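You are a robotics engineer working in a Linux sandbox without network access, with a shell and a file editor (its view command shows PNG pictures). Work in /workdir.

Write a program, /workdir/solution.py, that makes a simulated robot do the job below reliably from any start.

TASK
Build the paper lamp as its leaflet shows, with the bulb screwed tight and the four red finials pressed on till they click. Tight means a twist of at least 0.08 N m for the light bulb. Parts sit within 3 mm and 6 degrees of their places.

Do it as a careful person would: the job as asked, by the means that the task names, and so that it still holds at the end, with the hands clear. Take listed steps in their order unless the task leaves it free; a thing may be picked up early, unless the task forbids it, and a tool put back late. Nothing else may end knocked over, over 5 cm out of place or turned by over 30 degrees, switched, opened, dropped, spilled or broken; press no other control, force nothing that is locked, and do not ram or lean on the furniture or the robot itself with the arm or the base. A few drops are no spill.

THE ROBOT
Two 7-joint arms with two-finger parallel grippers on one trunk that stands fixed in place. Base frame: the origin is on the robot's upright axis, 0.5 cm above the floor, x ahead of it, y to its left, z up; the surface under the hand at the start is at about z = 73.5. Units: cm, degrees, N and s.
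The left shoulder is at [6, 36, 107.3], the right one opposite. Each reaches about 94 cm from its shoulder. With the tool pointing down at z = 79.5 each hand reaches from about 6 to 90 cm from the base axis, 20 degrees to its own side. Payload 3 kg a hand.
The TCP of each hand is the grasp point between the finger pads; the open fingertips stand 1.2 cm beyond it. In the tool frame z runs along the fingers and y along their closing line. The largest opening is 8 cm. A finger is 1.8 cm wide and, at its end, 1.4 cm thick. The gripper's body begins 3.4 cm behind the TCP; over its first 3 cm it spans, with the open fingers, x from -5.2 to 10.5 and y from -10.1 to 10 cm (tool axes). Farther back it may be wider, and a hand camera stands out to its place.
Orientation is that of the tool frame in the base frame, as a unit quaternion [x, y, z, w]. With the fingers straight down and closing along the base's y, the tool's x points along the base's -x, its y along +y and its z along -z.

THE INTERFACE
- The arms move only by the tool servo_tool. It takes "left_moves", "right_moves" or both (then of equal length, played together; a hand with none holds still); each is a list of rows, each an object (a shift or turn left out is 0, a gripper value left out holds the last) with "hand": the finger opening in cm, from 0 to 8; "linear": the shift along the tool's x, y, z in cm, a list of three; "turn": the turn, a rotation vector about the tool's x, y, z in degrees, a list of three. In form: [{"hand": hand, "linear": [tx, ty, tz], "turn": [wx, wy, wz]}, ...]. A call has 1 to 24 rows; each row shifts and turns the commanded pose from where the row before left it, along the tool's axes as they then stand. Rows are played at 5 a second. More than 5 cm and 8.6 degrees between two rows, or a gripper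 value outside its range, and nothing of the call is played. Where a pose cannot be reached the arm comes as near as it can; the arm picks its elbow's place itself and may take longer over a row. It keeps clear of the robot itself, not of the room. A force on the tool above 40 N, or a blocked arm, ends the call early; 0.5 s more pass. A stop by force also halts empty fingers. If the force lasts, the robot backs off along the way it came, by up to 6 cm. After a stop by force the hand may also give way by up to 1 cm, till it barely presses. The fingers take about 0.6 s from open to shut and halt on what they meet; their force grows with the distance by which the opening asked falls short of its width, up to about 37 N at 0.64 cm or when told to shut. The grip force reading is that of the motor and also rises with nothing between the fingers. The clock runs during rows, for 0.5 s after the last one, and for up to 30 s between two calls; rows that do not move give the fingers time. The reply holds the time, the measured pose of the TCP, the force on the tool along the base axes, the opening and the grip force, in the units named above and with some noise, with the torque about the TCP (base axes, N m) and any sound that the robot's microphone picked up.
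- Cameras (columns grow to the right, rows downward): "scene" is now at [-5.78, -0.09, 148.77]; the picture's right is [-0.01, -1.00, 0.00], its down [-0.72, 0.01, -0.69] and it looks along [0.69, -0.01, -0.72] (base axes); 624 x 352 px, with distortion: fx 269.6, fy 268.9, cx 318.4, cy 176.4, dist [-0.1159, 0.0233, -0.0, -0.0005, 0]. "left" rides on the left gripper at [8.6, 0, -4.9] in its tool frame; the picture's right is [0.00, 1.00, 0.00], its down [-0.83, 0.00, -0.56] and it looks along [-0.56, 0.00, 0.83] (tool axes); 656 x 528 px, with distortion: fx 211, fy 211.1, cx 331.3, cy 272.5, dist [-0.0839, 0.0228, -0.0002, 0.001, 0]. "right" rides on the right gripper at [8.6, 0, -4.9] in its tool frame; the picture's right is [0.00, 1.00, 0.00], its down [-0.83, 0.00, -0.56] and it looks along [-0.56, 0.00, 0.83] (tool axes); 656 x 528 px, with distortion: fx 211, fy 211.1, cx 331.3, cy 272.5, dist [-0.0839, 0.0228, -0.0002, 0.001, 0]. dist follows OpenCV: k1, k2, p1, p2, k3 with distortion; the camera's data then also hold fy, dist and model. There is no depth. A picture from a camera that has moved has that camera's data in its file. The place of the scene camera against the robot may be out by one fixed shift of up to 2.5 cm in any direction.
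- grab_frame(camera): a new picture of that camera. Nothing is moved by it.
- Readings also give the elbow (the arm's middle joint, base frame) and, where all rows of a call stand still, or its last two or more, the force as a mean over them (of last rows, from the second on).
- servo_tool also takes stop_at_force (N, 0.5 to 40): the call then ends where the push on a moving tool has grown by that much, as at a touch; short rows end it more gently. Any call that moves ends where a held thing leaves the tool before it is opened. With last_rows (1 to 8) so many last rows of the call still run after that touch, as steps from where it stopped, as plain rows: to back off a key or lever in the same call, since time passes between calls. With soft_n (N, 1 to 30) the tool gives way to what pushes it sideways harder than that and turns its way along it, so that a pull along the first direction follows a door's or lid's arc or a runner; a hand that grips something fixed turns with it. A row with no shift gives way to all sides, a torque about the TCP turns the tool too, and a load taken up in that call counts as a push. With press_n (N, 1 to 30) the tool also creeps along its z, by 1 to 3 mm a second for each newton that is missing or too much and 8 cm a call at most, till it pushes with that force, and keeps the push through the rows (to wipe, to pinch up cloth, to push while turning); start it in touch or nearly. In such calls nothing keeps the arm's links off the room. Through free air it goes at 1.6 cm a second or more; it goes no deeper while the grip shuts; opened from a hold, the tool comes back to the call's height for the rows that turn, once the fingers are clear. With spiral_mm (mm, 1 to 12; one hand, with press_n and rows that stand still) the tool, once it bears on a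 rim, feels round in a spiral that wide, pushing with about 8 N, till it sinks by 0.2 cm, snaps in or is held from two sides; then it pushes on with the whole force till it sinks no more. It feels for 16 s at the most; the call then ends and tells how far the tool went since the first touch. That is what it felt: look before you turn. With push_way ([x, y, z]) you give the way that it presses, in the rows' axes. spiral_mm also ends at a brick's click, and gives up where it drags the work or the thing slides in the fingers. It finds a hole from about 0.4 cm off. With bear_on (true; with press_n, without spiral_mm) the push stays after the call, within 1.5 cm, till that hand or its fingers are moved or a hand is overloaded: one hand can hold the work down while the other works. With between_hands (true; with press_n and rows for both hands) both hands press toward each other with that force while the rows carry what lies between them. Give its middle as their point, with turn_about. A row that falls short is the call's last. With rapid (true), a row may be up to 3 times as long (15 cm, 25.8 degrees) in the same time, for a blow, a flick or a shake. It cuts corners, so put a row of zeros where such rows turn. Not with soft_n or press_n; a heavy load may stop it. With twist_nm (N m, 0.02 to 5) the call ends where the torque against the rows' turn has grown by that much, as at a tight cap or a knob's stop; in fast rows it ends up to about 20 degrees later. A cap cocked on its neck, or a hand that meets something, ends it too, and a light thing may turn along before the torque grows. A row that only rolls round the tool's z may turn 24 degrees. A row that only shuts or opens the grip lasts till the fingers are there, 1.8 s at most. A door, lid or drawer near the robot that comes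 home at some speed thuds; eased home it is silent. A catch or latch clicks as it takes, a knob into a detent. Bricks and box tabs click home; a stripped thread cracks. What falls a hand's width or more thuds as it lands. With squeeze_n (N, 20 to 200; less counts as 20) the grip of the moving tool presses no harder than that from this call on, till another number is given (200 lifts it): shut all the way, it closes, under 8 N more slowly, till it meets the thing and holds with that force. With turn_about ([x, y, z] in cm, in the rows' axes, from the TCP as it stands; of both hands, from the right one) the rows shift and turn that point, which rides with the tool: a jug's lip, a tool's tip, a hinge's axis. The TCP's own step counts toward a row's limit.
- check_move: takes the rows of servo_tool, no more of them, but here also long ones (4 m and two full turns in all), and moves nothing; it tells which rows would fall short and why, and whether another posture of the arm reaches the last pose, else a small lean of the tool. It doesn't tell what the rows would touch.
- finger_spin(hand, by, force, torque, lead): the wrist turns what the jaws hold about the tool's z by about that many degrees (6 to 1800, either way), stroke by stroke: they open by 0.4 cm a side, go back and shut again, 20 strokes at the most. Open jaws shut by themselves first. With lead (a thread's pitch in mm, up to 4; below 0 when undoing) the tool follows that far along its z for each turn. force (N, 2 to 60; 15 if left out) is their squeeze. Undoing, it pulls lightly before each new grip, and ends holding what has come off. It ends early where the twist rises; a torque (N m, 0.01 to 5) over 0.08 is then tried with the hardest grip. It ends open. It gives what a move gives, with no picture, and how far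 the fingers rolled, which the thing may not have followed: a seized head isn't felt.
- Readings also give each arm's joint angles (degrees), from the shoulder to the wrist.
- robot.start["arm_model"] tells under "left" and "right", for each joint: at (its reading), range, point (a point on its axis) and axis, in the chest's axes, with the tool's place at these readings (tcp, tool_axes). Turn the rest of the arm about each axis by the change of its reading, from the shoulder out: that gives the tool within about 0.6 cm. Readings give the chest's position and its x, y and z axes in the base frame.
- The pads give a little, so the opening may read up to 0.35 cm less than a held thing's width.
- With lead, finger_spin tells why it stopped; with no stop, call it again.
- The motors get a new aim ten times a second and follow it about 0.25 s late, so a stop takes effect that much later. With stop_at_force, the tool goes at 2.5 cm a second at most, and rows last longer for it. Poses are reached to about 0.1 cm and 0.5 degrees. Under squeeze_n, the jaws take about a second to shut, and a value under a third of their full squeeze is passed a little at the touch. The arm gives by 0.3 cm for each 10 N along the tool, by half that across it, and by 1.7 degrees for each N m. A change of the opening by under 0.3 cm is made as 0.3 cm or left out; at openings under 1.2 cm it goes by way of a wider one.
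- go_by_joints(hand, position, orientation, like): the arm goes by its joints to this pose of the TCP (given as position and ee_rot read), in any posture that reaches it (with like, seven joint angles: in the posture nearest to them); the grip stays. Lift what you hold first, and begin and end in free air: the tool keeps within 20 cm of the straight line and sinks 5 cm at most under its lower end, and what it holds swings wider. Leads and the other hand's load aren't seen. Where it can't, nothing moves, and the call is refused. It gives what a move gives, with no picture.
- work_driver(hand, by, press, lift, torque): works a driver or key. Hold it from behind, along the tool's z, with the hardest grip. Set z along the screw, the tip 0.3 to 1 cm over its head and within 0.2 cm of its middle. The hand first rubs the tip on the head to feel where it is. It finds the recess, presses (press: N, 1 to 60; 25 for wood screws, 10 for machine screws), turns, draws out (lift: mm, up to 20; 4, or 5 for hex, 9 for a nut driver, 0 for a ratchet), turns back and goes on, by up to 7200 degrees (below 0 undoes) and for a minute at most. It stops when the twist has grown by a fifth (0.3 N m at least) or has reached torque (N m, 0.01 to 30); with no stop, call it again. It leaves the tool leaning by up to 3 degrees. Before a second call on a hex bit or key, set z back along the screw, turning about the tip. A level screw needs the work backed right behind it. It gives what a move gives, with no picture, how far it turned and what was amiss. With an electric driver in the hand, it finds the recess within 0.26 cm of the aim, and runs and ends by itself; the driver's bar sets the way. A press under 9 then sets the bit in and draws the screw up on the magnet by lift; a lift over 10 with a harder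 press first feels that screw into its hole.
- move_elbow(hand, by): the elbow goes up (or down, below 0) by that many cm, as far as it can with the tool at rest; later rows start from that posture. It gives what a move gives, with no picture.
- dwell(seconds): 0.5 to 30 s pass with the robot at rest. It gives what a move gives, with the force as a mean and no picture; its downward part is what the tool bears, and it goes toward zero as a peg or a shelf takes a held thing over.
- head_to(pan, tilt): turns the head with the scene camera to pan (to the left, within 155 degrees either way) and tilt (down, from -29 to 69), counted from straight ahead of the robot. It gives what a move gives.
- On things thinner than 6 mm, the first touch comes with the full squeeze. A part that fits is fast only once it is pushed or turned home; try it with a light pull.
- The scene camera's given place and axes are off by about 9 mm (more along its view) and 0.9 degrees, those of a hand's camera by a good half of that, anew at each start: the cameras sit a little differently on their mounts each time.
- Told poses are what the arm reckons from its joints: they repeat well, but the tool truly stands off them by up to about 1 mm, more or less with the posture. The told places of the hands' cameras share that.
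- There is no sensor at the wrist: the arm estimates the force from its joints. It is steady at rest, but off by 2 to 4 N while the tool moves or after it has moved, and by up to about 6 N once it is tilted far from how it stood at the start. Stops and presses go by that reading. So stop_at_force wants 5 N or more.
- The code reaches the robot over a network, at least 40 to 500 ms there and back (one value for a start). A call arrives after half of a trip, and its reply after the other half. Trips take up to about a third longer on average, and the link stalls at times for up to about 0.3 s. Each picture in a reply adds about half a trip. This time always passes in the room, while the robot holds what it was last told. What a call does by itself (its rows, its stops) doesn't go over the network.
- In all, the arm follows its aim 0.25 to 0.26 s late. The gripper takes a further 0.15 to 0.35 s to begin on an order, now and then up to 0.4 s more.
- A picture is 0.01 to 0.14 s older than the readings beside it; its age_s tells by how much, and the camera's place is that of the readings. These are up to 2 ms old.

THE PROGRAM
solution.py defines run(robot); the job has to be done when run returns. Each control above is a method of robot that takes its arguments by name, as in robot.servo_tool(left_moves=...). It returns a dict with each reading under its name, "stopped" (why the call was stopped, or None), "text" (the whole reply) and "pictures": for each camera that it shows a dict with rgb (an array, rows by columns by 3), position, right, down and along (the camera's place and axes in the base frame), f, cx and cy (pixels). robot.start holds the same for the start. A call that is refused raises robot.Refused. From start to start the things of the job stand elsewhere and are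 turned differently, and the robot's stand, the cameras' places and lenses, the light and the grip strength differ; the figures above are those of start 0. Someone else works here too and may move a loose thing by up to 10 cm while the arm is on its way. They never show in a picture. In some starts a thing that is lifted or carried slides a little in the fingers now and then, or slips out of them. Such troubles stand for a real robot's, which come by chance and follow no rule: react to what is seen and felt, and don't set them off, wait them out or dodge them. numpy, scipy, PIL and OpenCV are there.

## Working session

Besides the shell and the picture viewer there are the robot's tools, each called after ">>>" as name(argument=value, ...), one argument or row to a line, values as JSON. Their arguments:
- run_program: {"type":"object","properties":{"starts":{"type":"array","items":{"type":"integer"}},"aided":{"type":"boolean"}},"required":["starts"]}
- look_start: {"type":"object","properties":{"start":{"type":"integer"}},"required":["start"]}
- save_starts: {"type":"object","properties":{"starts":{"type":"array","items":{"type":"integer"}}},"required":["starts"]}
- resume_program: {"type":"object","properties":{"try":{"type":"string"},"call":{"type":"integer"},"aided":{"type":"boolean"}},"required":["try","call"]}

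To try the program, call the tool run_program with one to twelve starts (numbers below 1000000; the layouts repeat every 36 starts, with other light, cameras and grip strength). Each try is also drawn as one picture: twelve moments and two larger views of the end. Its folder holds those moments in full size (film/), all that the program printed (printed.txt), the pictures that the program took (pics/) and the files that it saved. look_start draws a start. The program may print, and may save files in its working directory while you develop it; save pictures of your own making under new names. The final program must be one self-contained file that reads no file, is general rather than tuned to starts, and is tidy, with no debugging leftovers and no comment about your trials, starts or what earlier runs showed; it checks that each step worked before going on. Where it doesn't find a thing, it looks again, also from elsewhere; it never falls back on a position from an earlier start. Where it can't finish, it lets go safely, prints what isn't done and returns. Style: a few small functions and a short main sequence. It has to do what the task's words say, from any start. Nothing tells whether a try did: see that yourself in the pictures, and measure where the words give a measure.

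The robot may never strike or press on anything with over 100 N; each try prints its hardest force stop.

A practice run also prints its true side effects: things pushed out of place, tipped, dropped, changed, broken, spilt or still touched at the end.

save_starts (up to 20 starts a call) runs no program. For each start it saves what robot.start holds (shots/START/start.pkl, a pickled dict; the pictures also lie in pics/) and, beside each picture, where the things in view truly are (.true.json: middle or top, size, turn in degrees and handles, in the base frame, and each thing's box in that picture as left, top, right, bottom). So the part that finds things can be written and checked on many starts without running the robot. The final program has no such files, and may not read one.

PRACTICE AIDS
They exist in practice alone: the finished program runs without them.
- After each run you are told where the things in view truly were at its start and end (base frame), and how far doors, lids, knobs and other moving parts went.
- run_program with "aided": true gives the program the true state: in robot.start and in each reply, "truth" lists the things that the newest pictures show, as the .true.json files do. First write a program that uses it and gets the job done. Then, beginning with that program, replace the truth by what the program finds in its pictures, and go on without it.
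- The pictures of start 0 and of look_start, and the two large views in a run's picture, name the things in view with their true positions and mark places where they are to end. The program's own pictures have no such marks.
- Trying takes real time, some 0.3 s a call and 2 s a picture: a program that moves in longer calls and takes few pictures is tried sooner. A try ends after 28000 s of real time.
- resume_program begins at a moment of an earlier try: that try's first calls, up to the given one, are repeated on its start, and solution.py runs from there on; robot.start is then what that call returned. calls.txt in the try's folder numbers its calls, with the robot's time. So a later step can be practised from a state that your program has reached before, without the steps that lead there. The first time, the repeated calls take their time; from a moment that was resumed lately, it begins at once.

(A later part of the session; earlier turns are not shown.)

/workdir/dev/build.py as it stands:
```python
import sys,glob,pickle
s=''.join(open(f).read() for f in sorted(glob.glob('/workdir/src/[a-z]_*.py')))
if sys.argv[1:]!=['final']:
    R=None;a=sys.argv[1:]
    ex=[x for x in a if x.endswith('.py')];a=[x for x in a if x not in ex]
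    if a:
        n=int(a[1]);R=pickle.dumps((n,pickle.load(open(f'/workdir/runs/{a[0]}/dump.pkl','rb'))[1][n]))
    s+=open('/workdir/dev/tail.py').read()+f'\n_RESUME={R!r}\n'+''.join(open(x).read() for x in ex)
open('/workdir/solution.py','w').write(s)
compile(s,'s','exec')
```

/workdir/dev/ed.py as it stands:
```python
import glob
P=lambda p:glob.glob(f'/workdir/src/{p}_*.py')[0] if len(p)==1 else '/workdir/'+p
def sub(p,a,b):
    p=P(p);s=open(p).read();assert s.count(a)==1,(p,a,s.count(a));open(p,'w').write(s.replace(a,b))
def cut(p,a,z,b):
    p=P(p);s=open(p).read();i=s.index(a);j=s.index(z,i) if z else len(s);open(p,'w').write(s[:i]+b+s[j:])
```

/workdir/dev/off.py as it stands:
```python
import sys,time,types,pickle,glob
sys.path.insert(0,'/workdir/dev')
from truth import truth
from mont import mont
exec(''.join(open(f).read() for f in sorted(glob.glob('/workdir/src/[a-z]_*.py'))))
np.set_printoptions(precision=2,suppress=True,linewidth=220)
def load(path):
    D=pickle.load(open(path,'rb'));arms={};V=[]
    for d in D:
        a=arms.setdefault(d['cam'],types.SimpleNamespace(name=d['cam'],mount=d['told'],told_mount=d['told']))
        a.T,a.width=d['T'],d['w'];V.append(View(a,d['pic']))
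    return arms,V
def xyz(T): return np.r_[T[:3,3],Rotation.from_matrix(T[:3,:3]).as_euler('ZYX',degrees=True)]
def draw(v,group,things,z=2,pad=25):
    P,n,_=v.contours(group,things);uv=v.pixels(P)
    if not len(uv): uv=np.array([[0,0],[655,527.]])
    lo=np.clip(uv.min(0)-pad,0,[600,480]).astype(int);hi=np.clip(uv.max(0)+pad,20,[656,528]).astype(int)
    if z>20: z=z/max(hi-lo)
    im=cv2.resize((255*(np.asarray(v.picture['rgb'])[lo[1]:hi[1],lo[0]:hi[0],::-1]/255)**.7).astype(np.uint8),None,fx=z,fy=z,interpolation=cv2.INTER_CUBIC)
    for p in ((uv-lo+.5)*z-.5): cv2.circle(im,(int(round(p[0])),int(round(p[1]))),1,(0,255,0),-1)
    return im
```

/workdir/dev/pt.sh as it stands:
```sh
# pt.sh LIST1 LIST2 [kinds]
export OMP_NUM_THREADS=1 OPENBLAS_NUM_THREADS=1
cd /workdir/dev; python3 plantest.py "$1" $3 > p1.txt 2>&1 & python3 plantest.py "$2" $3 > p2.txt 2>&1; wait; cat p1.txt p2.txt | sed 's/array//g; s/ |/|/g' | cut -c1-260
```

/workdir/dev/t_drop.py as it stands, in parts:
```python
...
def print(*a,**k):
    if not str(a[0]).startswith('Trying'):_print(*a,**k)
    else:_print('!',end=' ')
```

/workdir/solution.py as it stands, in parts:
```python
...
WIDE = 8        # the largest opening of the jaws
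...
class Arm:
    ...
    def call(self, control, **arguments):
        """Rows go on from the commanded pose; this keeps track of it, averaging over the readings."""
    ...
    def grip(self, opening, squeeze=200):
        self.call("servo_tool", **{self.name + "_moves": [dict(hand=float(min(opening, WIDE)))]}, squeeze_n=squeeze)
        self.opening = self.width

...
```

```bash
cd /workdir; pgrep -af plantest; cat dev/p1.txt dev/p2.txt | sed 's/array//g; s/ |/|/g' | cut -c1-220; tail -25 dev/plantest.py | cut -c1-260
```

```text
0|bu l17/60|po l0 l0 l0 l0|pa r10 r10 r10 r10|fr l0|fi r5 l15 r30 r0|| ey45 j27 d0.9 n64 69s
1|bu r36/40|po l10 l0 l0 l0|pa l20 r20 r10 r0|fr l0|fi r10 r20 r5 r0|| ey41 j20 d0.5 n60 79s
2|bu l47/30|po l0 l10 l0 l0|pa r10 r0 r0 r0|fr l0|fi l0 r10 r0 r25|| ey42 j29 d1.5 n45 71s
3|bu l47/36s20|po l10 l0 l0 l0|pa l10 r20 r10 l0 r10|fr l0|fi l10 r35 r5|| ey40 j23 d0.4 n71 73s
4|bu r37/30|po l0 l0 l0 l0|pa l0 r0 r10 r0|fr l0|fi r25 l10 r0 r5|| ey43 j22 d0.4 n50 80s
5|bu l28/53s20|po l0 l0 l0 l0|pa l20 r0 r10 r0|fr l0|fi r10 r10 r5 r0|| ey44 j24 d0.4 n44 86s
6|bu l28/53s20|po l20 l20 l10 l10|pa r10 r10 r0 r0|fr l0|fi r10 r5 r0 r0|| ey44 j29 d1.3 n60 77s
18|bu l27/50|po l0 l0 l0 l0|pa l10 r10 r20 r10|fr l0|fi l5 l0 r0|| ey40 j23 d0.3 n38 83s
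19|bu l26/50|po l0 l0 l0 l0|pa l10 r10 r20 r0|fr l10|fi l15 l0 r0 r5|| ey41 j23 d0.5 n53 86s
20|bu l6/3* l46/30|po l10 l0 l0 l0|pa l10 r30 r0* l0 r30|fr l0|fi l5 r0* l0 r10 r25|| ey40 j29 d1.3 n77 162s
21|bu r23s20* r36/40|po l30 l20 l20 l10|pa r10 r0 r10 r0|fr l0|fi r5 r10 r0 r0|| ey46 j20 d0.4 n79 95s
22|bu r26/50|po l0 l0 l0 l0|pa l10 r0 r0 r0|fr l20|fi l10 l0 r20 r10|| ey44 j26 d0.5 n26 lim7:5 61s
23|bu r2s77* l36/40|po l0 l0 l0 l0|pa r0 r0 r0 r0|fr l10|fi l15 r5 r0|| ey41 j31 d0.7 n43 63s
if __name__=='__main__':
  for s in eval(sys.argv[1]):
    w,R=setup(s);t0=time.time()
    if 'su' in (sys.argv[2:]+['su'])[0]:
        try:
            keep=w.things;w.things=[t for t in keep if t.name not in('bulb','frame','finial')]
            for a in w.arms[::-1]:calibrate(w,a)
        except Trouble as e:R.o+=f' FAIL(su:{e})'
        except KeyboardInterrupt:pass
        w.things=keep
    for name in KINDS:
        for k in range(24):
            parts=[t for t in w.things if t.name==name and not t.done]
            try:
                if name[:2] not in (sys.argv[2:]+[name])[0]: raise Trouble('')
                if not parts or hasattr(R,'bad'):break
                advance(w,parts)
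            except KeyboardInterrupt:break
            except Trouble as e:
                if str(e):print(s,R.o,e)
                if str(e):R.o+=f' FAIL({name[:2]}:{str(e)[-14:]} {[w.on_board(p.T)[:2].round() for p in parts]})'
                for p in parts: p.put(seats(w,p)[0][0].T,w.plinth);p.done=True;p.lost=False
                for a in w.arms:a.load=None
                break
    print(R.o,f'|| ey{R.ey:.0f} j{R.j3:.0f} d{R.dev:.1f} n{R.n}'+getattr(R,'eo','')+f' lim{R.lj}:{R.lim:.0f}'*bool(R.lim<8)+f' miss{R.miss:.1f}'*bool(R.miss>.2),f'{time.time()-t0:.0f}s',flush=True)
```

```bash
cd /workdir; sh dev/pt.sh "range(7,18)" "range(24,36)" | cut -c1-200
```

```text
Still running in the background as job /tmp/bash_jobs.1000/8b07863a1770 (pid 16621).
```

```bash
cat /tmp/bash_jobs.1000/8b07863a1770/stdout; cd /workdir; python3 dev/build.py final; awk 'length>115{print FILENAME": "FNR": "length}' solution.py; wc solution.py; python3 -m pyflakes solution.py 2>&1 | head
```

```text
7|bu r47/30|po l10 l0 l0 l0|pa l20 r0 r10 r0|fr l0|fi r10 l0 r0 r5|| ey46 j23 d0.3 n73 96s
8|po l40/50* l40/50* l60/30*|bu l17/60|po l50/40 l30/60* l30* r50/40 r10 l10|pa r10 r0 r0 r0|fr l0|fi r0 r5 r0 r25|| ey47 j26 d1.1 n53 transfer>reach>travel>go[ 8. 53. -5.][39. 40. 47.] tcp[ 9. 35. 16
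9|bu r26/50|po l30 l10 l10 l0|pa r10 l50 r10 r20 r10|fr l0|fi r30 l10 r0 r5|| ey45 j22 d0.8 n80 lim7:6 84s
10|fi l10*|bu r15/62s20|po l0 l10 l0 l0|pa r10 r10 r0 r0|fr l0|fi l0 r0 r5 r5|| ey40 j25 d0.5 n50 102s
11|bu r37/30|po l0 l10 l0 l0|pa r10 r0 r0 r0|fr l0|fi l0 r5|| ey43 j28 d0.3 n47 51s
12|po l40/50* l60/30*|bu l12/18s20* r36/40|po l50/40 l50/40 r20 l30 l10|pa r20 r10 r0 r0|fr l0|fi r30 r5 l0 r0|| ey49 j31 d1.2 n90 transfer>reach>travel>go[-4. 55. -3.][42. 43. 49.] tcp[ 5. 37. 5.] sh
13|bu l16/60|po r10 l0 l0 l0|pa r10 r0 r0 r0|fr l0|fi r0 r5 r5 r10|| ey46 j26 d0.4 n40 84s
14|bu r46/30|po l10 l0 l0 l0|pa l10 r10 r20 r10|fr l10|fi r35 l0 r0 r5|| ey41 j36 d1.3 n57 69s
15|bu r37/40|po l10 l0 l0 l0|pa r20 r0 r10 r0|fr l0|fi l10 l5 r0 r0|| ey41 j22 d0.3 n54 88s
16|fi r0*|bu r36/40|po r10 l20 l0 l0|pa r0 r0 r0 r0|fr l0|fi r5 r0 r20 r10|| ey41 j21 d0.4 n39 93s
17|bu l13s20* l36/40|po l0 l0 l0 l0|pa l30 r20 r0 r0|fr l0|fi l0 r5 r0|| ey41 j23 d0.4 n49 82s
24|bu r37/30|po l20 r20 l20 r10 l10 l20|pa r10 r30 r10|fi r25*|pa r10 r0|fr l10|fi r10 r10 r5 r0|| ey48 j21 d0.5 n86 [ 14. -16.  5.][48. 45. 34.] tcp[-22. 31. 37.] sh46 113s
25|bu l47/30|po l0 l0 l0 l0|pa l10 r10 r20 r0|fr l0|fi l5 l0 l0 r5|| ey42 j37 d1.3 n50 86s
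26|po l50/40*|bu l27/53s20|po l50/40 l0 l0 l0|pa r10 r0 r0 r0|fr l10|fi r20 r5 r5 r5|| ey48 j25 d0.4 n43 transfer>transfer>reach>travel>go[-10. 28. -2.][39. 40. 48.] tcp[11. 36. 20.] sh36 92s
27|bu r47/30|po r30 l10 l10 l10|pa r10 r0 r0 r0|fr l0|fi r0 r5 r0 r10|| ey41 j20 d0.3 n44 87s
28|bu r13* l27/50|po l0 l0 l0 l0|pa r0 r0 r0 r0|fr l10|fi l25 r20 r0|| ey46 j29 d0.5 n42 65s
29|fi r0*|bu r10s40* l36/40|po l0 l0 l0 l0|pa r0 r0 r0 r0|fr l0|fi r15 r10 r0|| ey43 j34 d0.5 n45 81s
30|bu r38/44s20|po l10 l0 l0 l0|pa l20 r10 r20 r10|fr l0|fi l10 r25 r5 r5|| ey41 j28 d0.5 n65 89s
31|bu r36/40|po r0 l30 l10 l10|pa r10 r0|fi r25*|pa r0 r0|fr l0|fi r0 r20 r10 r25|| ey44 j23 d0.4 n44 94s
32|bu r37/40|po l0 l0 l0 l0|pa l10 r10 r0 r0|fr l0|fi l0 r10 r5 r10|| ey39 j26 d1.1 n38 76s
33|bu l17/60|po r0 l30 l10 l10|pa r0 r0 r0 r0|fr l0|fi r5 r10 r10 r5|| ey45 j31 d0.6 n48 67s
34|bu l27/50|po l20 l10 l10 l10|pa r0 r0 r0 r0|fr l0|fi r5 r5 r0|| ey45 j28 d1.3 n55 63s
35|bu l47/30|po l0 l10 l0 l0|pa r10 r10 r0 r0|fr l0|fi l5 r0 r5 r0|| ey42 j25 d1.0 n54 85s
solution.py: 410: 116
 1439  9187 70756 solution.py
python3.13: No module named pyflakes
```

```bash
cd /workdir/dev; python3 - <<'E'
from ed import *
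sub('b','''        self.call("servo_tool", **{self.name + "_moves": [dict(hand=float(min(opening, WIDE)))]}, squeeze_n=squeeze)
''','''        row = dict(hand=float(min(opening, WIDE)))
        self.call("servo_tool", **{self.name + "_moves": [row]}, squeeze_n=squeeze)
''')
E
cd ..; SMOKE=1 sh dev/pt.sh "[2]" "[3]"; python3 dev/build.py final; awk 'length>115' solution.py; cp solution.py dev/final_067.py; cp -r src dev/src_067
```

```text
2|bu l47/30|po l0 l10 l0 l0|pa r10 r0 r0 r0|fr l0|fi l0 r10 r0 r25|| ey44 j34 d2.1 n44 86s
3|bu l47/36s20|po l10 l0 l0 l0|pa l10 r20 r10 l0 r10|fr l0|fi l10 r35 r5|| ey40 j23 d0.4 n69 85s
```

>>> run_program(
  starts=[247,248,249,250,251,252,253,254,255,256,257,258],
)

```text
start 247: the program ran to its end; ended at 1086 s after 589 calls; force stops 0; side effects: none; picture: runs/067_start247/film.png
truly, at the start (base frame, cm): lamp plinth middle [60.6, -21.2, 78.1], turned -104.0 degrees; grooved post middle [75.8, 9.0, 85.0], turned -104.0 degrees; grooved post middle [74.3, 3.0, 85.0], turned -14.0 degrees; grooved post middle [72.9, -3.0, 85.0], turned -14.0 degrees; grooved post middle [71.4, -9.0, 85.0], turned -104.0 degrees; paper panel middle [58.6, -38.0, 82.9], turned 166.0 degrees; paper panel middle [57.2, -43.4, 82.9], turned 166.0 degrees; paper panel middle [55.9, -48.9, 82.9], turned 166.0 degrees; paper panel middle [54.6, -54.3, 82.9], turned 166.0 degrees; top frame middle [59.3, 9.4, 76.2], turned -92.0 degrees; light bulb middle [42.5, -16.3, 77.0], turned 138.0 degrees; red finial middle [45.1, -51.4, 76.7], turned -157.0 degrees; red finial middle [57.0, -32.5, 76.7], turned -118.0 degrees; red finial middle [39.1, -32.3, 76.7], turned 143.0 degrees; red finial middle [34.5, -47.6,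 76.7], turned -176.0 degrees; blue work board middle [56.8, -20.3, 75.8], turned -104.0 degrees
truly, at the end (base frame, cm): lamp plinth middle [60.6, -21.3, 78.1], turned -104.0 degrees; grooved post middle [53.1, -25.8, 86.7], turned -14.0 degrees; grooved post middle [65.1, -28.8, 86.7], turned 76.0 degrees; grooved post middle [56.1, -13.8, 86.7], turned -104.0 degrees; grooved post middle [68.1, -16.7, 86.7], turned 166.0 degrees; paper panel middle [66.6, -22.8, 86.2], turned -104.0 degrees; paper panel middle [59.1, -27.3, 86.2], turned 166.0 degrees; paper panel middle [54.6, -19.7, 86.2], turned -104.0 degrees; top frame middle [60.6, -21.3, 94.5], turned 166.0 degrees; light bulb middle [60.6, -21.3, 82.4], turned -71.0 degrees; red finial middle [56.1, -13.8, 96.5], turned 143.0 degrees; red finial middle [68.1, -16.8, 96.6], turned -57.0 degrees; red finial middle [65.1, -28.8, 96.5], turned 53.0 degrees; red finial middle [53.1, -25.7, 96.5], turned 124.0 degrees; folded yellow t-shirt middle [43.0, -80.6, 77.7], turned -103.0 degrees; folded yellow t-shirt middle [43.4, -80.3, 75.6], turned -105.0 degrees
The lamp is built.

start 248: the program ran to its end; ended at 1829 s after 802 calls; force stops 0; side effects: an bulb on the floor; picture: runs/067_start248/film.png
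truly, at the start (base frame, cm): lamp plinth middle [63.4, 5.1, 77.3], turned -96.0 degrees; grooved post middle [74.0, 37.2, 84.2], turned -96.0 degrees; grooved post middle [73.4, 31.0, 84.2], turned -6.0 degrees; grooved post middle [72.8, 24.8, 84.2], turned -6.0 degrees; grooved post middle [72.2, 18.7, 84.2], turned -96.0 degrees; paper panel middle [63.7, -11.8, 82.1], turned 174.0 degrees; paper panel middle [63.2, -17.4, 82.1], turned 174.0 degrees; paper panel middle [62.6, -23.0, 82.1], turned 174.0 degrees; paper panel middle [62.1, -28.5, 82.1], turned 174.0 degrees; top frame middle [57.5, 37.3, 75.4], turned -123.0 degrees; light bulb middle [44.2, 4.8, 76.2], turned 13.0 degrees; red finial middle [43.9, 0.8, 75.9], turned -13.0 degrees; red finial middle [46.6, -29.6, 75.9], turned -151.0 degrees; red finial middle [43.9, -14.9, 75.9], turned -63.0 degrees; red finial middle [42.2, -28.1, 75.9], turned 52.0 degrees; blue work board middle [59.4, 5.5, 75.0], turned -96.0 degrees
truly, at the end (base frame, cm): lamp plinth middle [63.4, 5.1, 77.3], turned -96.0 degrees; grooved post middle [48.6, 17.5, 75.9], turned -172.0 degrees; grooved post middle [48.0, -3.1, 75.9], turned -20.0 degrees; grooved post middle [72.8, 24.8, 84.2], turned -6.0 degrees; grooved post middle [72.2, 18.7, 84.2], turned -96.0 degrees; paper panel middle [63.7, -11.8, 82.1], turned 174.0 degrees; paper panel middle [63.2, -17.4, 82.1], turned 174.0 degrees; paper panel middle [62.6, -23.0, 82.1], turned 174.0 degrees; paper panel middle [62.1, -28.5, 82.1], turned 174.0 degrees; top frame middle [57.5, 37.3, 75.4], turned -123.0 degrees; light bulb middle [81.9, 47.7, 1.3], turned 164.0 degrees; red finial middle [43.9, 0.7, 75.9], turned -13.0 degrees; red finial middle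 [46.6, -29.6, 75.9], turned -151.0 degrees; red finial middle [43.9, -14.9, 75.9], turned -63.0 degrees; red finial middle [42.2, -28.1, 75.9], turned 52.0 degrees; folded yellow t-shirt middle [54.5, -56.2, 76.9], turned -94.0 degrees
Trying again: the right hand was stopped on its way.
Trying again: the bulb is not in the right hand.
Trying again: a bulb is nowhere to be seen.
Trying again: the bulb is not where it was.
Trying again: a bulb is nowhere to be seen.
Trying again: a bulb is nowhere to be seen.
Stopping: a bulb is nowhere to be seen. Not done: bulb, post, panel, frame, finial.

start 249: the program ran to its end; ended at 970 s after 553 calls; force stops 0; side effects: none; picture: runs/067_start249/film.png
truly, at the start (base frame, cm): lamp plinth middle [60.5, -19.7, 76.7], turned -19.0 degrees; grooved post middle [74.7, 8.4, 83.6], turned -104.0 degrees; grooved post middle [73.2, 2.4, 83.6], turned -14.0 degrees; grooved post middle [71.7, -3.6, 83.6], turned -14.0 degrees; grooved post middle [70.2, -9.6, 83.6], turned -104.0 degrees; paper panel middle [57.5, -38.3, 81.5], turned 166.0 degrees; paper panel middle [56.2, -43.7, 81.5], turned 166.0 degrees; paper panel middle [54.8, -49.2, 81.5], turned 166.0 degrees; paper panel middle [53.5, -54.6, 81.5], turned 166.0 degrees; top frame middle [57.6, 7.6, 74.8], turned 2.0 degrees; light bulb middle [45.5, -15.0, 75.6], turned -52.0 degrees; red finial middle [49.5, -60.6, 74.4], turned -158.0 degrees; red finial middle [43.9, -45.1, 75.3], turned 87.0 degrees; red finial middle [39.1, -19.6, 75.3], turned -24.0 degrees; red finial middle [48.3, -33.8, 75.3], turned -165.0 degrees; blue work board middle [55.6, -20.8, 74.4], turned -104.0 degrees
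truly, at the end (base frame, cm): lamp plinth middle [60.4, -19.6, 76.7], turned -18.0 degrees; grooved post middle [52.6, -23.4, 85.3], turned -19.0 degrees; grooved post middle [64.4, -27.4, 85.3], turned 72.0 degrees; grooved post middle [56.6, -11.7, 85.3], turned -108.0 degrees; grooved post middle [68.3, -15.6, 85.3], turned 162.0 degrees; paper panel middle [66.4, -21.5, 84.8], turned -109.0 degrees; paper panel middle [62.5, -13.7, 84.8], turned 161.0 degrees; paper panel middle [58.5, -25.4, 84.8], turned 162.0 degrees; paper panel middle [54.6, -17.5, 84.8], turned -109.0 degrees; top frame middle [60.4, -19.6, 93.1], turned -109.0 degrees; light bulb middle [60.4, -19.6, 81.0], turned -144.0 degrees; red finial middle [52.6, -23.4, 95.1], turned 137.0 degrees; red finial middle [56.6, -11.7, 95.0], turned 172.0 degrees; red finial middle [64.4, -27.4, 95.0], turned 91.0 degrees; red finial middle [68.3, -15.6, 95.1], turned -169.0 degrees; folded yellow t-shirt middle [41.9, -81.3, 76.2], turned -103.0 degrees
The lamp is built.

start 250: the program ran to its end; ended at 1587 s after 748 calls; force stops 0; side effects: none; picture: runs/067_start250/film.png
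truly, at the start (base frame, cm): lamp plinth middle [66.7, -6.1, 77.5], turned 174.0 degrees; grooved post middle [82.1, 25.0, 84.4], turned -90.0 degrees; grooved post middle [82.1, 18.8, 84.4], turned 0.0 degrees; grooved post middle [82.0, 12.6, 84.4], turned 0.0 degrees; grooved post middle [82.0, 6.4, 84.4], turned -90.0 degrees; paper panel middle [76.2, -24.7, 82.3], turned 180.0 degrees; paper panel middle [76.2, -30.3, 82.3], turned 180.0 degrees; paper panel middle [76.2, -35.9, 82.3], turned 180.0 degrees; paper panel middle [76.1, -41.5, 82.3], turned 180.0 degrees; top frame middle [68.7, 22.3, 75.5], turned 8.0 degrees; light bulb middle [58.0, 10.1, 76.3], turned 154.0 degrees; red finial middle [54.3, -25.9, 76.1], turned -122.0 degrees; red finial middle [54.3, -17.1, 76.1], turned 119.0 degrees; red finial middle [69.4, -47.6, 75.2], turned -49.0 degrees; blue work board middle [70.4, -7.9, 75.2], turned -90.0 degrees; folded yellow t-shirt middle [71.0, -69.8, 77.0], turned -89.0 degrees
truly, at the end (base frame, cm): lamp plinth middle [66.6, -6.0, 77.5], turned 175.0 degrees; grooved post middle [59.9, -11.5, 86.1], turned -6.0 degrees; grooved post middle [61.0, 0.8, 86.1], turned -96.0 degrees; grooved post middle [72.2, -12.7, 86.1], turned 84.0 degrees; grooved post middle [73.4, -0.4, 86.1], turned 175.0 degrees; paper panel middle [72.9, -6.5, 85.6], turned -95.0 degrees; paper panel middle [67.2, 0.3, 85.6], turned 175.0 degrees; paper panel middle [66.1, -12.1, 85.6], turned 174.0 degrees; paper panel middle [60.4, -5.3, 85.6], turned -95.0 degrees; top frame middle [66.6, -5.9, 93.8], turned -95.0 degrees; light bulb middle [66.6, -6.0, 81.8], turned 89.0 degrees; red finial middle [72.2, -12.7, 95.8], turned -3.0 degrees; red finial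 middle [73.4, -0.4, 95.8], turned 54.0 degrees; red finial middle [59.9, -11.5, 95.8], turned -144.0 degrees; red finial middle [61.0, 0.8, 95.8], turned -73.0 degrees; folded yellow t-shirt middle [71.0, -69.8, 77.0], turned -89.0 degrees
Trying again: the post is not in the left hand.
Trying again: the frame is not in the left hand.
Trying again: the finial is not where it was.
The lamp is built.

start 251: the program ran to its end; ended at 1084 s after 584 calls; force stops 0; side effects: none; picture: runs/067_start251/film.png
truly, at the start (base frame, cm): lamp plinth middle [66.8, -0.6, 78.1], turned -93.0 degrees; grooved post middle [75.9, 32.0, 85.0], turned -93.0 degrees; grooved post middle [75.6, 25.8, 85.0], turned -3.0 degrees; grooved post middle [75.3, 19.6, 85.0], turned -3.0 degrees; grooved post middle [75.0, 13.4, 85.0], turned -93.0 degrees; paper panel middle [67.9, -17.4, 82.9], turned 177.0 degrees; paper panel middle [67.7, -23.0, 82.9], turned 177.0 degrees; paper panel middle [67.4, -28.6, 82.9], turned 177.0 degrees; paper panel middle [67.1, -34.2, 82.9], turned 177.0 degrees; top frame middle [58.8, 37.5, 76.2], turned 134.0 degrees; light bulb middle [50.5, 15.4, 77.0], turned 99.0 degrees; red finial middle [67.4, -37.3, 76.7], turned -150.0 degrees; red finial middle [56.5, -24.6, 76.7], turned -118.0 degrees; red finial middle [51.8, 7.5, 76.7], turned -7.0 degrees; red finial middle [48.0, -11.3, 76.7], turned -134.0 degrees; blue work board middle [62.8, -0.4, 75.8], turned -93.0 degrees
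truly, at the end (base frame, cm): lamp plinth middle [66.7, -0.6, 78.1], turned -93.0 degrees; grooved post middle [60.3, -6.4, 86.7], turned -3.0 degrees; grooved post middle [60.9, 6.0, 86.7], turned -93.0 degrees; grooved post middle [72.6, -7.0, 86.7], turned 87.0 degrees; grooved post middle [73.2, 5.3, 86.7], turned 178.0 degrees; paper panel middle [73.0, -0.9, 86.2], turned -93.0 degrees; paper panel middle [67.0, 5.6, 86.2], turned 177.0 degrees; paper panel middle [66.5, -6.7, 86.2], turned -3.0 degrees; paper panel middle [60.6, -0.3, 86.2], turned -93.0 degrees; top frame middle [66.8, -0.6, 94.5], turned 177.0 degrees; red finial middle [60.3, -6.4, 96.5], turned 30.0 degrees; red finial middle [60.9, 6.0, 96.4], turned -28.0 degrees; red finial middle [73.2, 5.3, 96.4], turned -6.0 degrees; red finial middle [72.6, -7.0, 96.4], turned 136.0 degrees; folded yellow t-shirt middle [61.1, -63.8, 77.6], turned -92.0 degrees; folded yellow t-shirt middle [61.4, -63.4, 75.6], turned -94.0 degrees
The lamp is built.

start 252: the program ran to its end; ended at 952 s after 566 calls; force stops 0; side effects: none; picture: runs/067_start252/film.png
truly, at the start (base frame, cm): lamp plinth middle [64.8, 0.0, 78.5], turned -159.0 degrees; grooved post middle [78.5, 37.3, 85.4], turned -82.0 degrees; grooved post middle [79.4, 31.2, 85.4], turned 8.0 degrees; grooved post middle [80.3, 25.1, 85.4], turned 8.0 degrees; grooved post middle [81.2, 18.9, 85.4], turned -82.0 degrees; paper panel middle [80.2, -12.7, 83.3], turned -172.0 degrees; paper panel middle [81.0, -18.2, 83.3], turned -172.0 degrees; paper panel middle [81.8, -23.8, 83.3], turned -172.0 degrees; paper panel middle [82.6, -29.3, 83.3], turned -172.0 degrees; top frame middle [63.2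, 39.7, 76.5], turned -44.0 degrees; light bulb middle [70.4, 24.2, 77.3], turned 82.0 degrees; red finial middle [72.1, 18.1, 77.1], turned 120.0 degrees; red finial middle [61.1, -16.3, 77.1], turned -156.0 degrees; red finial middle [64.3, -34.2, 77.1], turned 90.0 degrees; red finial middle [87.3, -12.9, 77.1], turned -81.0 degrees; blue work board middle [71.8, 3.0, 76.2], turned -82.0 degrees
truly, at the end (base frame, cm): lamp plinth middle [64.8, 0.0, 78.5], turned -159.0 degrees; grooved post middle [56.8, 3.5, 87.1], turned -68.0 degrees; grooved post middle [61.2, -8.1, 87.1], turned 21.0 degrees; grooved post middle [68.3, 8.0, 87.1], turned -159.0 degrees; grooved post middle [72.8, -3.6, 87.1], turned 111.0 degrees; paper panel middle [70.6, 2.1, 86.6], turned -69.0 degrees; paper panel middle [67.1, -5.8, 86.6], turned -159.0 degrees; paper panel middle [62.6, 5.7, 86.6], turned -159.0 degrees; paper panel middle [59.1, -2.3, 86.6], turned -69.0 degrees; top frame middle [64.8, 0.0, 94.8], turned -69.0 degrees; red finial middle [68.3, 8.0, 96.8], turned 133.0 degrees; red finial middle [72.8, -3.6, 96.8], turned 127.0 degrees; red finial middle [56.8, 3.5, 96.8], turned 43.0 degrees; red finial middle [61.2, -8.1, 96.8], turned 142.0 degrees; folded yellow t-shirt middle [81.8, -58.1, 78.0], turned -81.0 degrees; folded yellow t-shirt middle [82.0, -57.6, 75.9], turned -83.0 degrees
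The lamp is built.

start 253: the program ran to its end; ended at 1089 s after 595 calls; force stops 0; side effects: none; picture: runs/067_start253/film.png
truly, at the start (base frame, cm): lamp plinth middle [69.8, 3.6, 77.3], turned -90.0 degrees; grooved post middle [77.4, 36.5, 84.2], turned -90.0 degrees; grooved post middle [77.4, 30.3, 84.2], turned 0.0 degrees; grooved post middle [77.4, 24.1, 84.2], turned 0.0 degrees; grooved post middle [77.3, 17.9, 84.2], turned -90.0 degrees; paper panel middle [71.7, -13.2, 82.1], turned 180.0 degrees; paper panel middle [71.7, -18.8, 82.1], turned 180.0 degrees; paper panel middle [71.6, -24.4, 82.1], turned 180.0 degrees; paper panel middle [71.6, -30.0, 82.1], turned 180.0 degrees; top frame middle [56.4, 38.4, 75.4], turned -104.0 degrees; light bulb middle [54.4, 4.8, 76.2], turned -100.0 degrees; red finial middle [65.4, -33.1, 75.9], turned -62.0 degrees; red finial middle [52.3, -1.1, 75.9], turned -148.0 degrees; red finial middle [58.5, -17.1, 75.9], turned -54.0 degrees; blue work board middle [65.8, 3.6, 75.0], turned -90.0 degrees; paper lamp leaflet middle [97.8, -0.2, 87.0], turned -95.0 degrees
truly, at the end (base frame, cm): lamp plinth middle [69.7, 3.6, 77.3], turned -90.0 degrees; grooved post middle [63.5, -2.6, 85.9], turned 0.0 degrees; grooved post middle [63.6, 9.8, 85.9], turned -90.0 degrees; grooved post middle [75.9, -2.7, 85.9], turned 89.0 degrees; grooved post middle [76.0, 9.7, 85.9], turned -180.0 degrees; paper panel middle [76.0, 3.5, 85.4], turned 90.0 degrees; paper panel middle [69.8, 9.8, 85.4], turned 180.0 degrees; paper panel middle [69.8, -2.7, 85.4], turned 180.0 degrees; paper panel middle [63.6, 3.6, 85.4], turned -90.0 degrees; top frame middle [69.7, 3.5, 93.7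], turned 0.0 degrees; red finial middle [63.5, -2.6, 95.7], turned -33.0 degrees; red finial middle [76.0, 9.7, 95.7], turned -178.0 degrees; red finial middle [75.9, -2.7, 95.7], turned -174.0 degrees; red finial middle [63.6, 9.8, 95.7], turned 71.0 degrees; folded yellow t-shirt middle [66.6, -58.3, 76.9], turned -89.0 degrees; folded yellow t-shirt middle [66.9, -57.9, 74.8], turned -92.0 degrees
Trying again: the finial is not where it was.
The lamp is built.

start 254: the program ran to its end; ended at 961 s after 531 calls; force stops 0; side effects: none; picture: runs/067_start254/film.png
truly, at the start (base frame, cm): lamp plinth middle [60.6, -8.9, 77.9], turned -97.0 degrees; grooved post middle [71.9, 23.0, 84.8], turned -97.0 degrees; grooved post middle [71.2, 16.9, 84.8], turned -7.0 degrees; grooved post middle [70.5, 10.7, 84.8], turned -7.0 degrees; grooved post middle [69.8, 4.5, 84.8], turned -97.0 degrees; paper panel middle [60.7, -25.8, 82.7], turned 173.0 degrees; paper panel middle [60.0, -31.3, 82.7], turned 173.0 degrees; paper panel middle [59.4, -36.9, 82.7], turned 173.0 degrees; paper panel middle [58.7, -42.4, 82.7], turned 173.0 degrees; top frame middle [52.9, 25.8, 76.0], turned -2.0 degrees; light bulb middle [40.4, -8.2, 76.8], turned 28.0 degrees; red finial middle [42.9, -19.3, 76.5], turned 94.0 degrees; red finial middle [37.2, -33.2, 76.5], turned -43.0 degrees; red finial middle [48.2, -31.9, 76.5], turned 128.0 degrees; red finial middle [66.9, -38.2, 76.5], turned 73.0 degrees; blue work board middle [56.7, -8.4, 75.6], turned -97.0 degrees
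truly, at the end (base frame, cm): lamp plinth middle [60.6, -8.9, 77.9], turned -99.0 degrees; grooved post middle [53.6, -14.1, 86.5], turned -10.0 degrees; grooved post middle [55.4, -1.9, 86.5], turned -99.0 degrees; grooved post middle [67.7, -3.7, 86.5], turned 172.0 degrees; paper panel middle [66.7, -9.9, 86.0], turned -99.0 degrees; paper panel middle [61.6, -2.9, 86.0], turned 171.0 degrees; paper panel middle [59.7, -15.1, 86.0], turned 171.0 degrees; paper panel middle [54.5, -8.0, 86.0], turned -98.0 degrees; top frame middle [60.6, -9.0, 94.3], turned 81.0 degrees; red finial middle [67.7, -3.7, 96.3], turned -177.0 degrees; red finial middle [53.6, -14.1, 96.3], turned -15.0 degrees; red finial middle [65.8, -16.0, 96.3], turned 36.0 degrees; red finial middle [55.4, -1.9, 96.3], turned 10.0 degrees; folded yellow t-shirt middle [50.6, -70.0, 77.5], turned -95.0 degrees; folded yellow t-shirt middle [50.9, -69.6, 75.4], turned -98.0 degrees
The lamp is built.

start 255: the program ran to its end; ended at 1215 s after 638 calls; force stops 0; side effects: none; picture: runs/067_start255/film.png
truly, at the start (base frame, cm): lamp plinth middle [70.9, 13.0, 77.5], turned -82.0 degrees; grooved post middle [73.7, 46.7, 84.4], turned -82.0 degrees; grooved post middle [74.6, 40.6, 84.4], turned 8.0 degrees; grooved post middle [75.4, 34.5, 84.4], turned 8.0 degrees; grooved post middle [76.3, 28.3, 84.4], turned -82.0 degrees; paper panel middle [75.3, -3.3, 82.3], turned -172.0 degrees; paper panel middle [76.1, -8.8, 82.3], turned -172.0 degrees; paper panel middle [76.9, -14.4, 82.3], turned -172.0 degrees; paper panel middle [77.7, -19.9, 82.3], turned -172.0 degrees; top frame middle [54.6, 42.9, 75.6], turned 55.0 degrees; light bulb middle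 [55.4, 24.6, 76.4], turned 89.0 degrees; red finial middle [56.9, -27.2, 76.1], turned -41.0 degrees; red finial middle [61.7, -26.6, 76.1], turned -111.0 degrees; red finial middle [85.7, -14.0, 76.1], turned -108.0 degrees; red finial middle [53.2, 9.0, 76.1], turned 51.0 degrees; blue work board middle [67.0, 12.4, 75.2], turned -82.0 degrees
truly, at the end (base frame, cm): lamp plinth middle [70.9, 13.0, 77.5], turned -83.0 degrees; grooved post middle [64.0, 18.4, 86.1], turned -83.0 degrees; grooved post middle [65.6, 6.1, 86.1], turned 6.0 degrees; grooved post middle [76.3, 19.9, 86.1], turned -173.0 degrees; grooved post middle [77.8, 7.6, 86.1], turned 97.0 degrees; paper panel middle [77.0, 13.7, 85.6], turned 97.0 degrees; paper panel middle [71.7, 6.9, 85.6], turned -173.0 degrees; paper panel middle [70.2, 19.1, 85.6], turned 7.0 degrees; paper panel middle [64.9, 12.3, 85.6], turned -83.0 degrees; top frame middle [70.9, 12.9, 93.9], turned -173.0 degrees; red finial middle [64.0, 18.4, 95.8], turned -132.0 degrees; red finial middle [65.6, 6.1, 95.8], turned -93.0 degrees; red finial middle [76.3, 19.9, 95.8], turned -49.0 degrees; red finial middle [77.8, 7.6, 95.8], turned -11.0 degrees; folded yellow t-shirt middle [76.8, -48.7, 77.0], turned -81.0 degrees; folded yellow t-shirt middle [77.1, -48.2, 75.0], turned -83.0 degrees
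Trying again: the frame is not in the left hand.
The lamp is built.

start 256: the program ran to its end; ended at 1160 s after 581 calls; force stops 0; side effects: none; picture: runs/067_start256/film.png
truly, at the start (base frame, cm): lamp plinth middle [61.1, 9.7, 78.5], turned -76.0 degrees; grooved post middle [60.5, 43.6, 85.4], turned -76.0 degrees; grooved post middle [62.0, 37.6, 85.4], turned 14.0 degrees; grooved post middle [63.4, 31.5, 85.4], turned 14.0 degrees; grooved post middle [64.9, 25.5, 85.4], turned -76.0 degrees; paper panel middle [67.0, -6.1, 83.3], turned -166.0 degrees; paper panel middle [68.3, -11.5, 83.3], turned -166.0 degrees; paper panel middle [69.7, -16.9, 83.3], turned -166.0 degrees; paper panel middle [71.0, -22.4, 83.3], turned -166.0 degrees; top frame middle [47.3, 41.8, 76.6], turned -175.0 degrees; light bulb middle [42.5, 0.0, 77.2], turned -171.0 degrees; red finial middle [56.4, -2.7, 77.1], turned -101.0 degrees; red finial middle [47.9, -19.3, 77.1], turned -84.0 degrees; red finial middle [48.9, 2.0, 77.1], turned -169.0 degrees; red finial middle [58.3, -11.2, 77.1], turned 78.0 degrees; blue work board middle [57.2, 8.8, 76.2], turned -76.0 degrees
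truly, at the end (base frame, cm): lamp plinth middle [61.0, 9.7, 78.5], turned -76.0 degrees; grooved post middle [53.5, 14.3, 87.1], turned -77.0 degrees; grooved post middle [56.5, 2.2, 87.1], turned 14.0 degrees; grooved post middle [65.6, 17.2, 87.1], turned -165.0 degrees; grooved post middle [68.5, 5.2, 87.1], turned 104.0 degrees; paper panel middle [67.1, 11.2, 86.6], turned 104.0 degrees; paper panel middle [62.5, 3.8, 86.6], turned 14.0 degrees; paper panel middle [59.6, 15.7, 86.6], turned -167.0 degrees; paper panel middle [55.0, 8.3, 86.6], turned -76.0 degrees; top frame middle [61.0, 9.6, 94.9], turned 104.0 degrees; red finial middle [68.5, 5.1, 96.9], turned 169.0 degrees; red finial middle [53.5, 14.3, 96.9], turned 69.0 degrees; red finial middle [65.6, 17.2, 96.9], turned 40.0 degrees; red finial middle [56.5, 2.2, 96.9], turned 106.0 degrees; folded yellow t-shirt middle [73.0, -51.1, 78.1], turned -75.0 degrees; folded yellow t-shirt middle [73.2, -50.6, 76.0], turned -78.0 degrees
The lamp is built.

start 257: the program ran to its end; ended at 5435 s after 2010 calls; force stops 0; side effects: an panel on the floor; picture: runs/067_start257/film.png
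truly, at the start (base frame, cm): lamp plinth middle [64.1, 4.8, 77.5], turned -58.0 degrees; grooved post middle [70.4, 39.9, 84.4], turned -80.0 degrees; grooved post middle [71.4, 33.8, 84.4], turned 10.0 degrees; grooved post middle [72.4, 27.7, 84.4], turned 10.0 degrees; grooved post middle [73.5, 21.6, 84.4], turned -80.0 degrees; paper panel middle [73.3, -10.0, 82.3], turned -170.0 degrees; paper panel middle [74.3, -15.6, 82.3], turned -170.0 degrees; paper panel middle [75.2, -21.1, 82.3], turned -170.0 degrees; paper panel middle [76.2, -26.6, 82.3], turned -170.0 degrees; top frame middle [50.8, 34.7, 75.5], turned -170.0 degrees; light bulb middle [62.9, 42.3, 76.3], turned -60.0 degrees; red finial middle [59.9, -18.8, 76.1], turned -140.0 degrees; red finial middle [63.7, -14.5, 76.1], turned 85.0 degrees; red finial middle [56.2, -25.8, 76.1], turned -149.0 degrees; red finial middle [67.6, -31.3, 76.1], turned 1.0 degrees; blue work board middle [64.6, 5.5, 75.2], turned -80.0 degrees
truly, at the end (base frame, cm): lamp plinth middle [64.1, 4.7, 77.5], turned -58.0 degrees; grooved post middle [55.6, 6.7, 86.1], turned -60.0 degrees; grooved post middle [62.1, -3.8, 86.1], turned 31.0 degrees; grooved post middle [66.1, 13.3, 86.1], turned -147.0 degrees; grooved post middle [72.7, 2.7, 86.1], turned 122.0 degrees; paper panel middle [69.4, 8.0, 85.6], turned 122.0 degrees; paper panel middle [67.5, -0.6, 85.6], turned -148.0 degrees; paper panel middle [60.8, 9.9, 85.6], turned -148.0 degrees; paper panel middle [43.4, -56.0, 0.2], turned 156.0 degrees; top frame middle [50.8, 34.7, 75.5], turned -170.0 degrees; light bulb middle [64.1, 4.7, 81.8], turned -105.0 degrees; red finial middle [59.9, -18.8, 76.1], turned -140.0 degrees; red finial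 middle [63.7, -14.5, 76.1], turned 85.0 degrees; red finial middle [56.1, -25.6, 76.1], turned -150.0 degrees; red finial middle [67.6, -31.3, 76.1], turned 1.0 degrees; folded yellow t-shirt middle [76.1, -55.4, 77.0], turned -79.0 degrees
Trying again: the panel is not in the right hand.
Trying again: a panel is nowhere to be seen.
Trying again: the panel is not where it was.
Trying again: a panel lies where no hand can take it.
Trying again: a panel lies where no hand can take it.
Trying again: a panel lies where no hand can take it.
Trying again: a panel lies where no hand can take it.
Trying again: a panel lies where no hand can take it.
Trying again: a panel lies where no hand can take it.
Trying again: a panel lies where no hand can take it.
Trying again: a panel lies where no hand can take it.
Trying again: a panel lies where no hand can take it.
Stopping: a panel lies where no hand can take it. Not done: panel, frame, finial.

start 258: the program ran to its end; ended at 1078 s after 595 calls; force stops 0; side effects: none; picture: runs/067_start258/film.png
truly, at the start (base frame, cm): lamp plinth middle [67.2, -4.8, 77.1], turned -17.0 degrees; grooved post middle [83.7, 26.4, 84.0], turned -90.0 degrees; grooved post middle [83.7, 20.2, 84.0], turned 0.0 degrees; grooved post middle [83.7, 14.0, 84.0], turned 0.0 degrees; grooved post middle [83.7, 7.8, 84.0], turned -90.0 degrees; paper panel middle [78.1, -23.4, 81.9], turned 180.0 degrees; paper panel middle [78.1, -29.0, 81.9], turned 180.0 degrees; paper panel middle [78.1, -34.6, 81.9], turned 180.0 degrees; paper panel middle [78.1, -40.2, 81.9], turned 180.0 degrees; top frame middle [67.7, 20.9, 75.2], turned -90.0 degrees; light bulb middle [68.2, -19.5, 76.0], turned -11.0 degrees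; red finial middle [57.1, -41.0, 75.7], turned 56.0 degrees; red finial middle [70.4, -46.5, 74.8], turned -40.0 degrees; red finial middle [77.4, -46.7, 74.8], turned -97.0 degrees; red finial middle [57.9, -33.4, 75.7], turned -119.0 degrees; blue work board middle [72.2, -6.6, 74.8], turned -90.0 degrees
truly, at the end (base frame, cm): lamp plinth middle [67.0, -4.8, 77.1], turned -17.0 degrees; grooved post middle [59.3, -8.9, 85.7], turned -17.0 degrees; grooved post middle [63.0, 2.9, 85.7], turned -107.0 degrees; grooved post middle [71.1, -12.6, 85.7], turned 72.0 degrees; grooved post middle [74.8, -0.7, 85.7], turned 164.0 degrees; paper panel middle [73.0, -6.6, 85.2], turned -107.0 degrees; paper panel middle [65.3, -10.7, 85.2], turned -17.0 degrees; paper panel middle [61.2, -3.0, 85.2], turned -107.0 degrees; top frame middle [67.0, -4.9, 93.5], turned -107.0 degrees; light bulb middle [67.0, -4.8, 81.4], turned 46.0 degrees; red finial middle [71.1, -12.6, 95.5], turned -51.0 degrees; red finial middle [63.0, 2.9, 95.5], turned -118.0 degrees; red finial middle [59.3, -8.9, 95.5], turned -86.0 degrees; red finial middle [74.8, -0.7, 95.6], turned 74.0 degrees; folded yellow t-shirt middle [73.2, -68.5, 76.7], turned -89.0 degrees; folded yellow t-shirt middle [73.5, -68.1, 74.6], turned -91.0 degrees
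The lamp is built.
```

View /workdir/runs/067_start248/film.png

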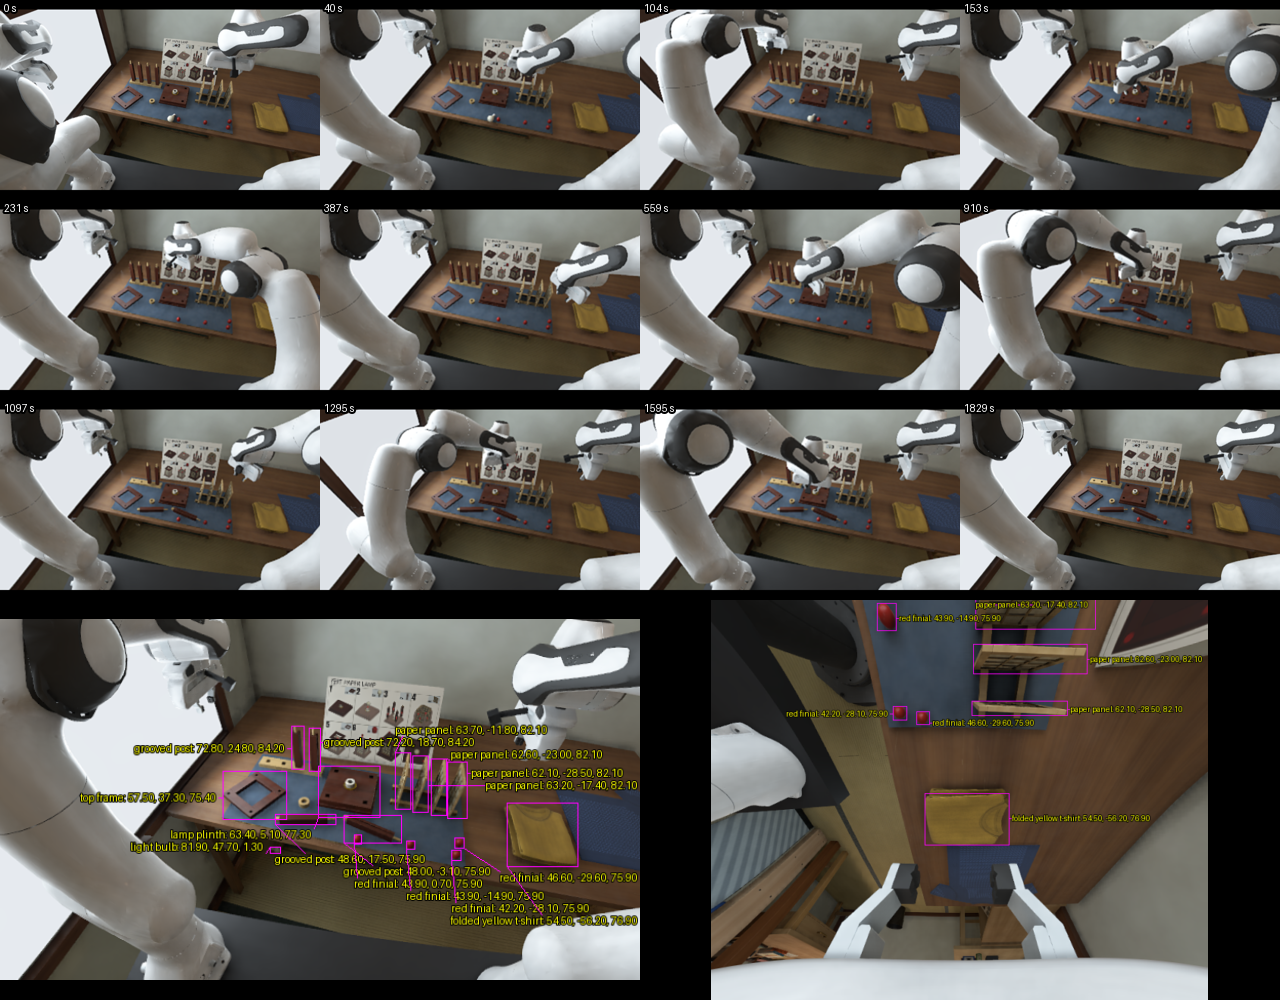

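```bash
cd /workdir/runs; ls 067_start248 067_start248/film; ls 067_start248/pics | wc -l; head -c 700 067_start248/calls.txt; grep -n -i -E "left the|slip|thud|block|short" 067_start248/calls.txt 067_start257/calls.txt | cut -c1-220 | head
```

```text
067_start248:
calls.txt
film
film.png
pics
printed.txt
solution.py

067_start248/film:
00_0s.png
01_40s.png
02_104s.png
03_153s.png
04_231s.png
05_387s.png
06_559s.png
07_910s.png
08_1097s.png
09_1295s.png
10_1595s.png
11_1829s.png
318
1 3.0 s servo_tool
2 3.0 s grab_frame
3 4.4 s servo_tool
4 4.5 s grab_frame
5 8.9 s servo_tool
6 11.0 s go_by_joints
7 13.4 s servo_tool
8 15.0 s servo_tool
9 15.0 s grab_frame
10 17.0 s servo_tool
11 17.0 s grab_frame
12 19.4 s servo_tool
13 21.6 s servo_tool
14 21.6 s grab_frame
15 24.7 s servo_tool
16 24.8 s grab_frame
17 26.9 s servo_tool
18 28.9 s servo_tool
19 29.9 s go_by_joints
20 31.7 s servo_tool
21 31.8 s grab_frame
22 34.5 s servo_tool
23 35.5 s go_by_joints
24 37.9 s servo_tool
25 37.9 s grab_frame
26 39.7 s servo_tool
27 41.4 s servo_tool
28 41.4 s grab_frame
29 44.3 s servo_tool
30 46.4 s servo_tool
31 48.6 s servo_tool
32 52.2 s servo_tool
33 55.3 s servo_tool
34 58.4 s servo
```

```bash
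cd /workdir/runs; sed -n 58,112p 067_start248/calls.txt | sed 's/servo_tool/s/; s/grab_frame/PIC/; s/ s / /' | tr '\n' ';'; echo; python3 - <<'E'
import json,glob,numpy as np
for f in sorted(glob.glob('067_start248/pics/*.json'))[15:34]:
    d=json.load(open(f));print(f.split('/')[-1],np.round(d['position'],1),np.round(d['along'],2))
E
```

```text
58 106.5 s;59 108.9 s;60 110.0 go_by_joints;61 112.4 s;62 115.8 s;63 118.7 s;64 122.2 s;65 125.7 s;66 128.9 s;67 130.0 go_by_joints;68 130.1 PIC;69 131.1 s;70 131.1 PIC;71 133.6 s;72 135.2 s;73 136.2 s;74 136.6 PIC;75 139.2 s;76 140.6 s;77 143.9 s;78 145.1 go_by_joints;79 145.1 PIC;80 147.5 s;81 149.4 s;82 150.5 go_by_joints;83 150.6 PIC;84 153.1 s;85 154.2 go_by_joints;86 156.5 s;87 157.5 go_by_joints;88 159.8 s;89 160.8 go_by_joints;90 163.0 s;91 164.0 go_by_joints;92 164.0 PIC;93 165.8 s;94 167.3 s;95 167.4 PIC;96 177.1 s;97 178.2 go_by_joints;98 180.2 s;99 180.2 PIC;100 182.6 s;101 183.7 go_by_joints;102 185.7 s;103 186.6 go_by_joints;104 186.6 PIC;105 189.2 s;106 190.2 go_by_joints;107 192.5 s;108 193.5 go_by_joints;109 195.9 s;110 196.9 go_by_joints;111 199.0 s;112 200.0 go_by_joints;
056_left.json [39.6  7.  95.4] [ 0.81 -0.   -0.58]
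061_left.json [ 61.3  18.8 103.5] [ 0.   -0.56 -0.83]
065_left.json [ 61.2   8.2 104.8] [-0.16 -0.   -0.99]
069_left.json [ 83.3  32.5 105.6] [-0.56  0.06 -0.83]
085_right.json [44.6  4.6 89.9] [ 0.05 -0.02 -1.  ]
087_right.json [44.6  4.5 88.2] [ 0.04 -0.02 -1.  ]
092_right.json [46.2  3.7 89.3] [ 0.04 -0.02 -1.  ]
098_right.json [49.7 -1.6 97.7] [ 0.06  0.56 -0.83]
102_right.json [42.   7.8 97.8] [ 0.56 -0.06 -0.83]
113_right.json [56.2 13.4 97.8] [-0.37 -0.43 -0.82]
116_right.json [59.1  6.  97.9] [-0.56  0.06 -0.83]
121_right.json [50.6 -2.3 97.8] [ 0.06  0.56 -0.82]
127_right.json [42.9  7.2 97.8] [ 0.56 -0.06 -0.83]
137_right.json [57.2 12.7 97.8] [-0.37 -0.42 -0.83]
140_right.json [60.1  5.5 97.7] [-0.56  0.05 -0.83]
145_right.json [70.5 -4.3 97.7] [ 0.06  0.56 -0.83]
149_right.json [62.7  5.2 97.8] [ 0.56 -0.05 -0.83]
154_right.json [67.4 12.1 97.7] [ 0.26 -0.5  -0.83]
163_right.json [80.   3.4 97.8] [-0.56  0.06 -0.83]
```

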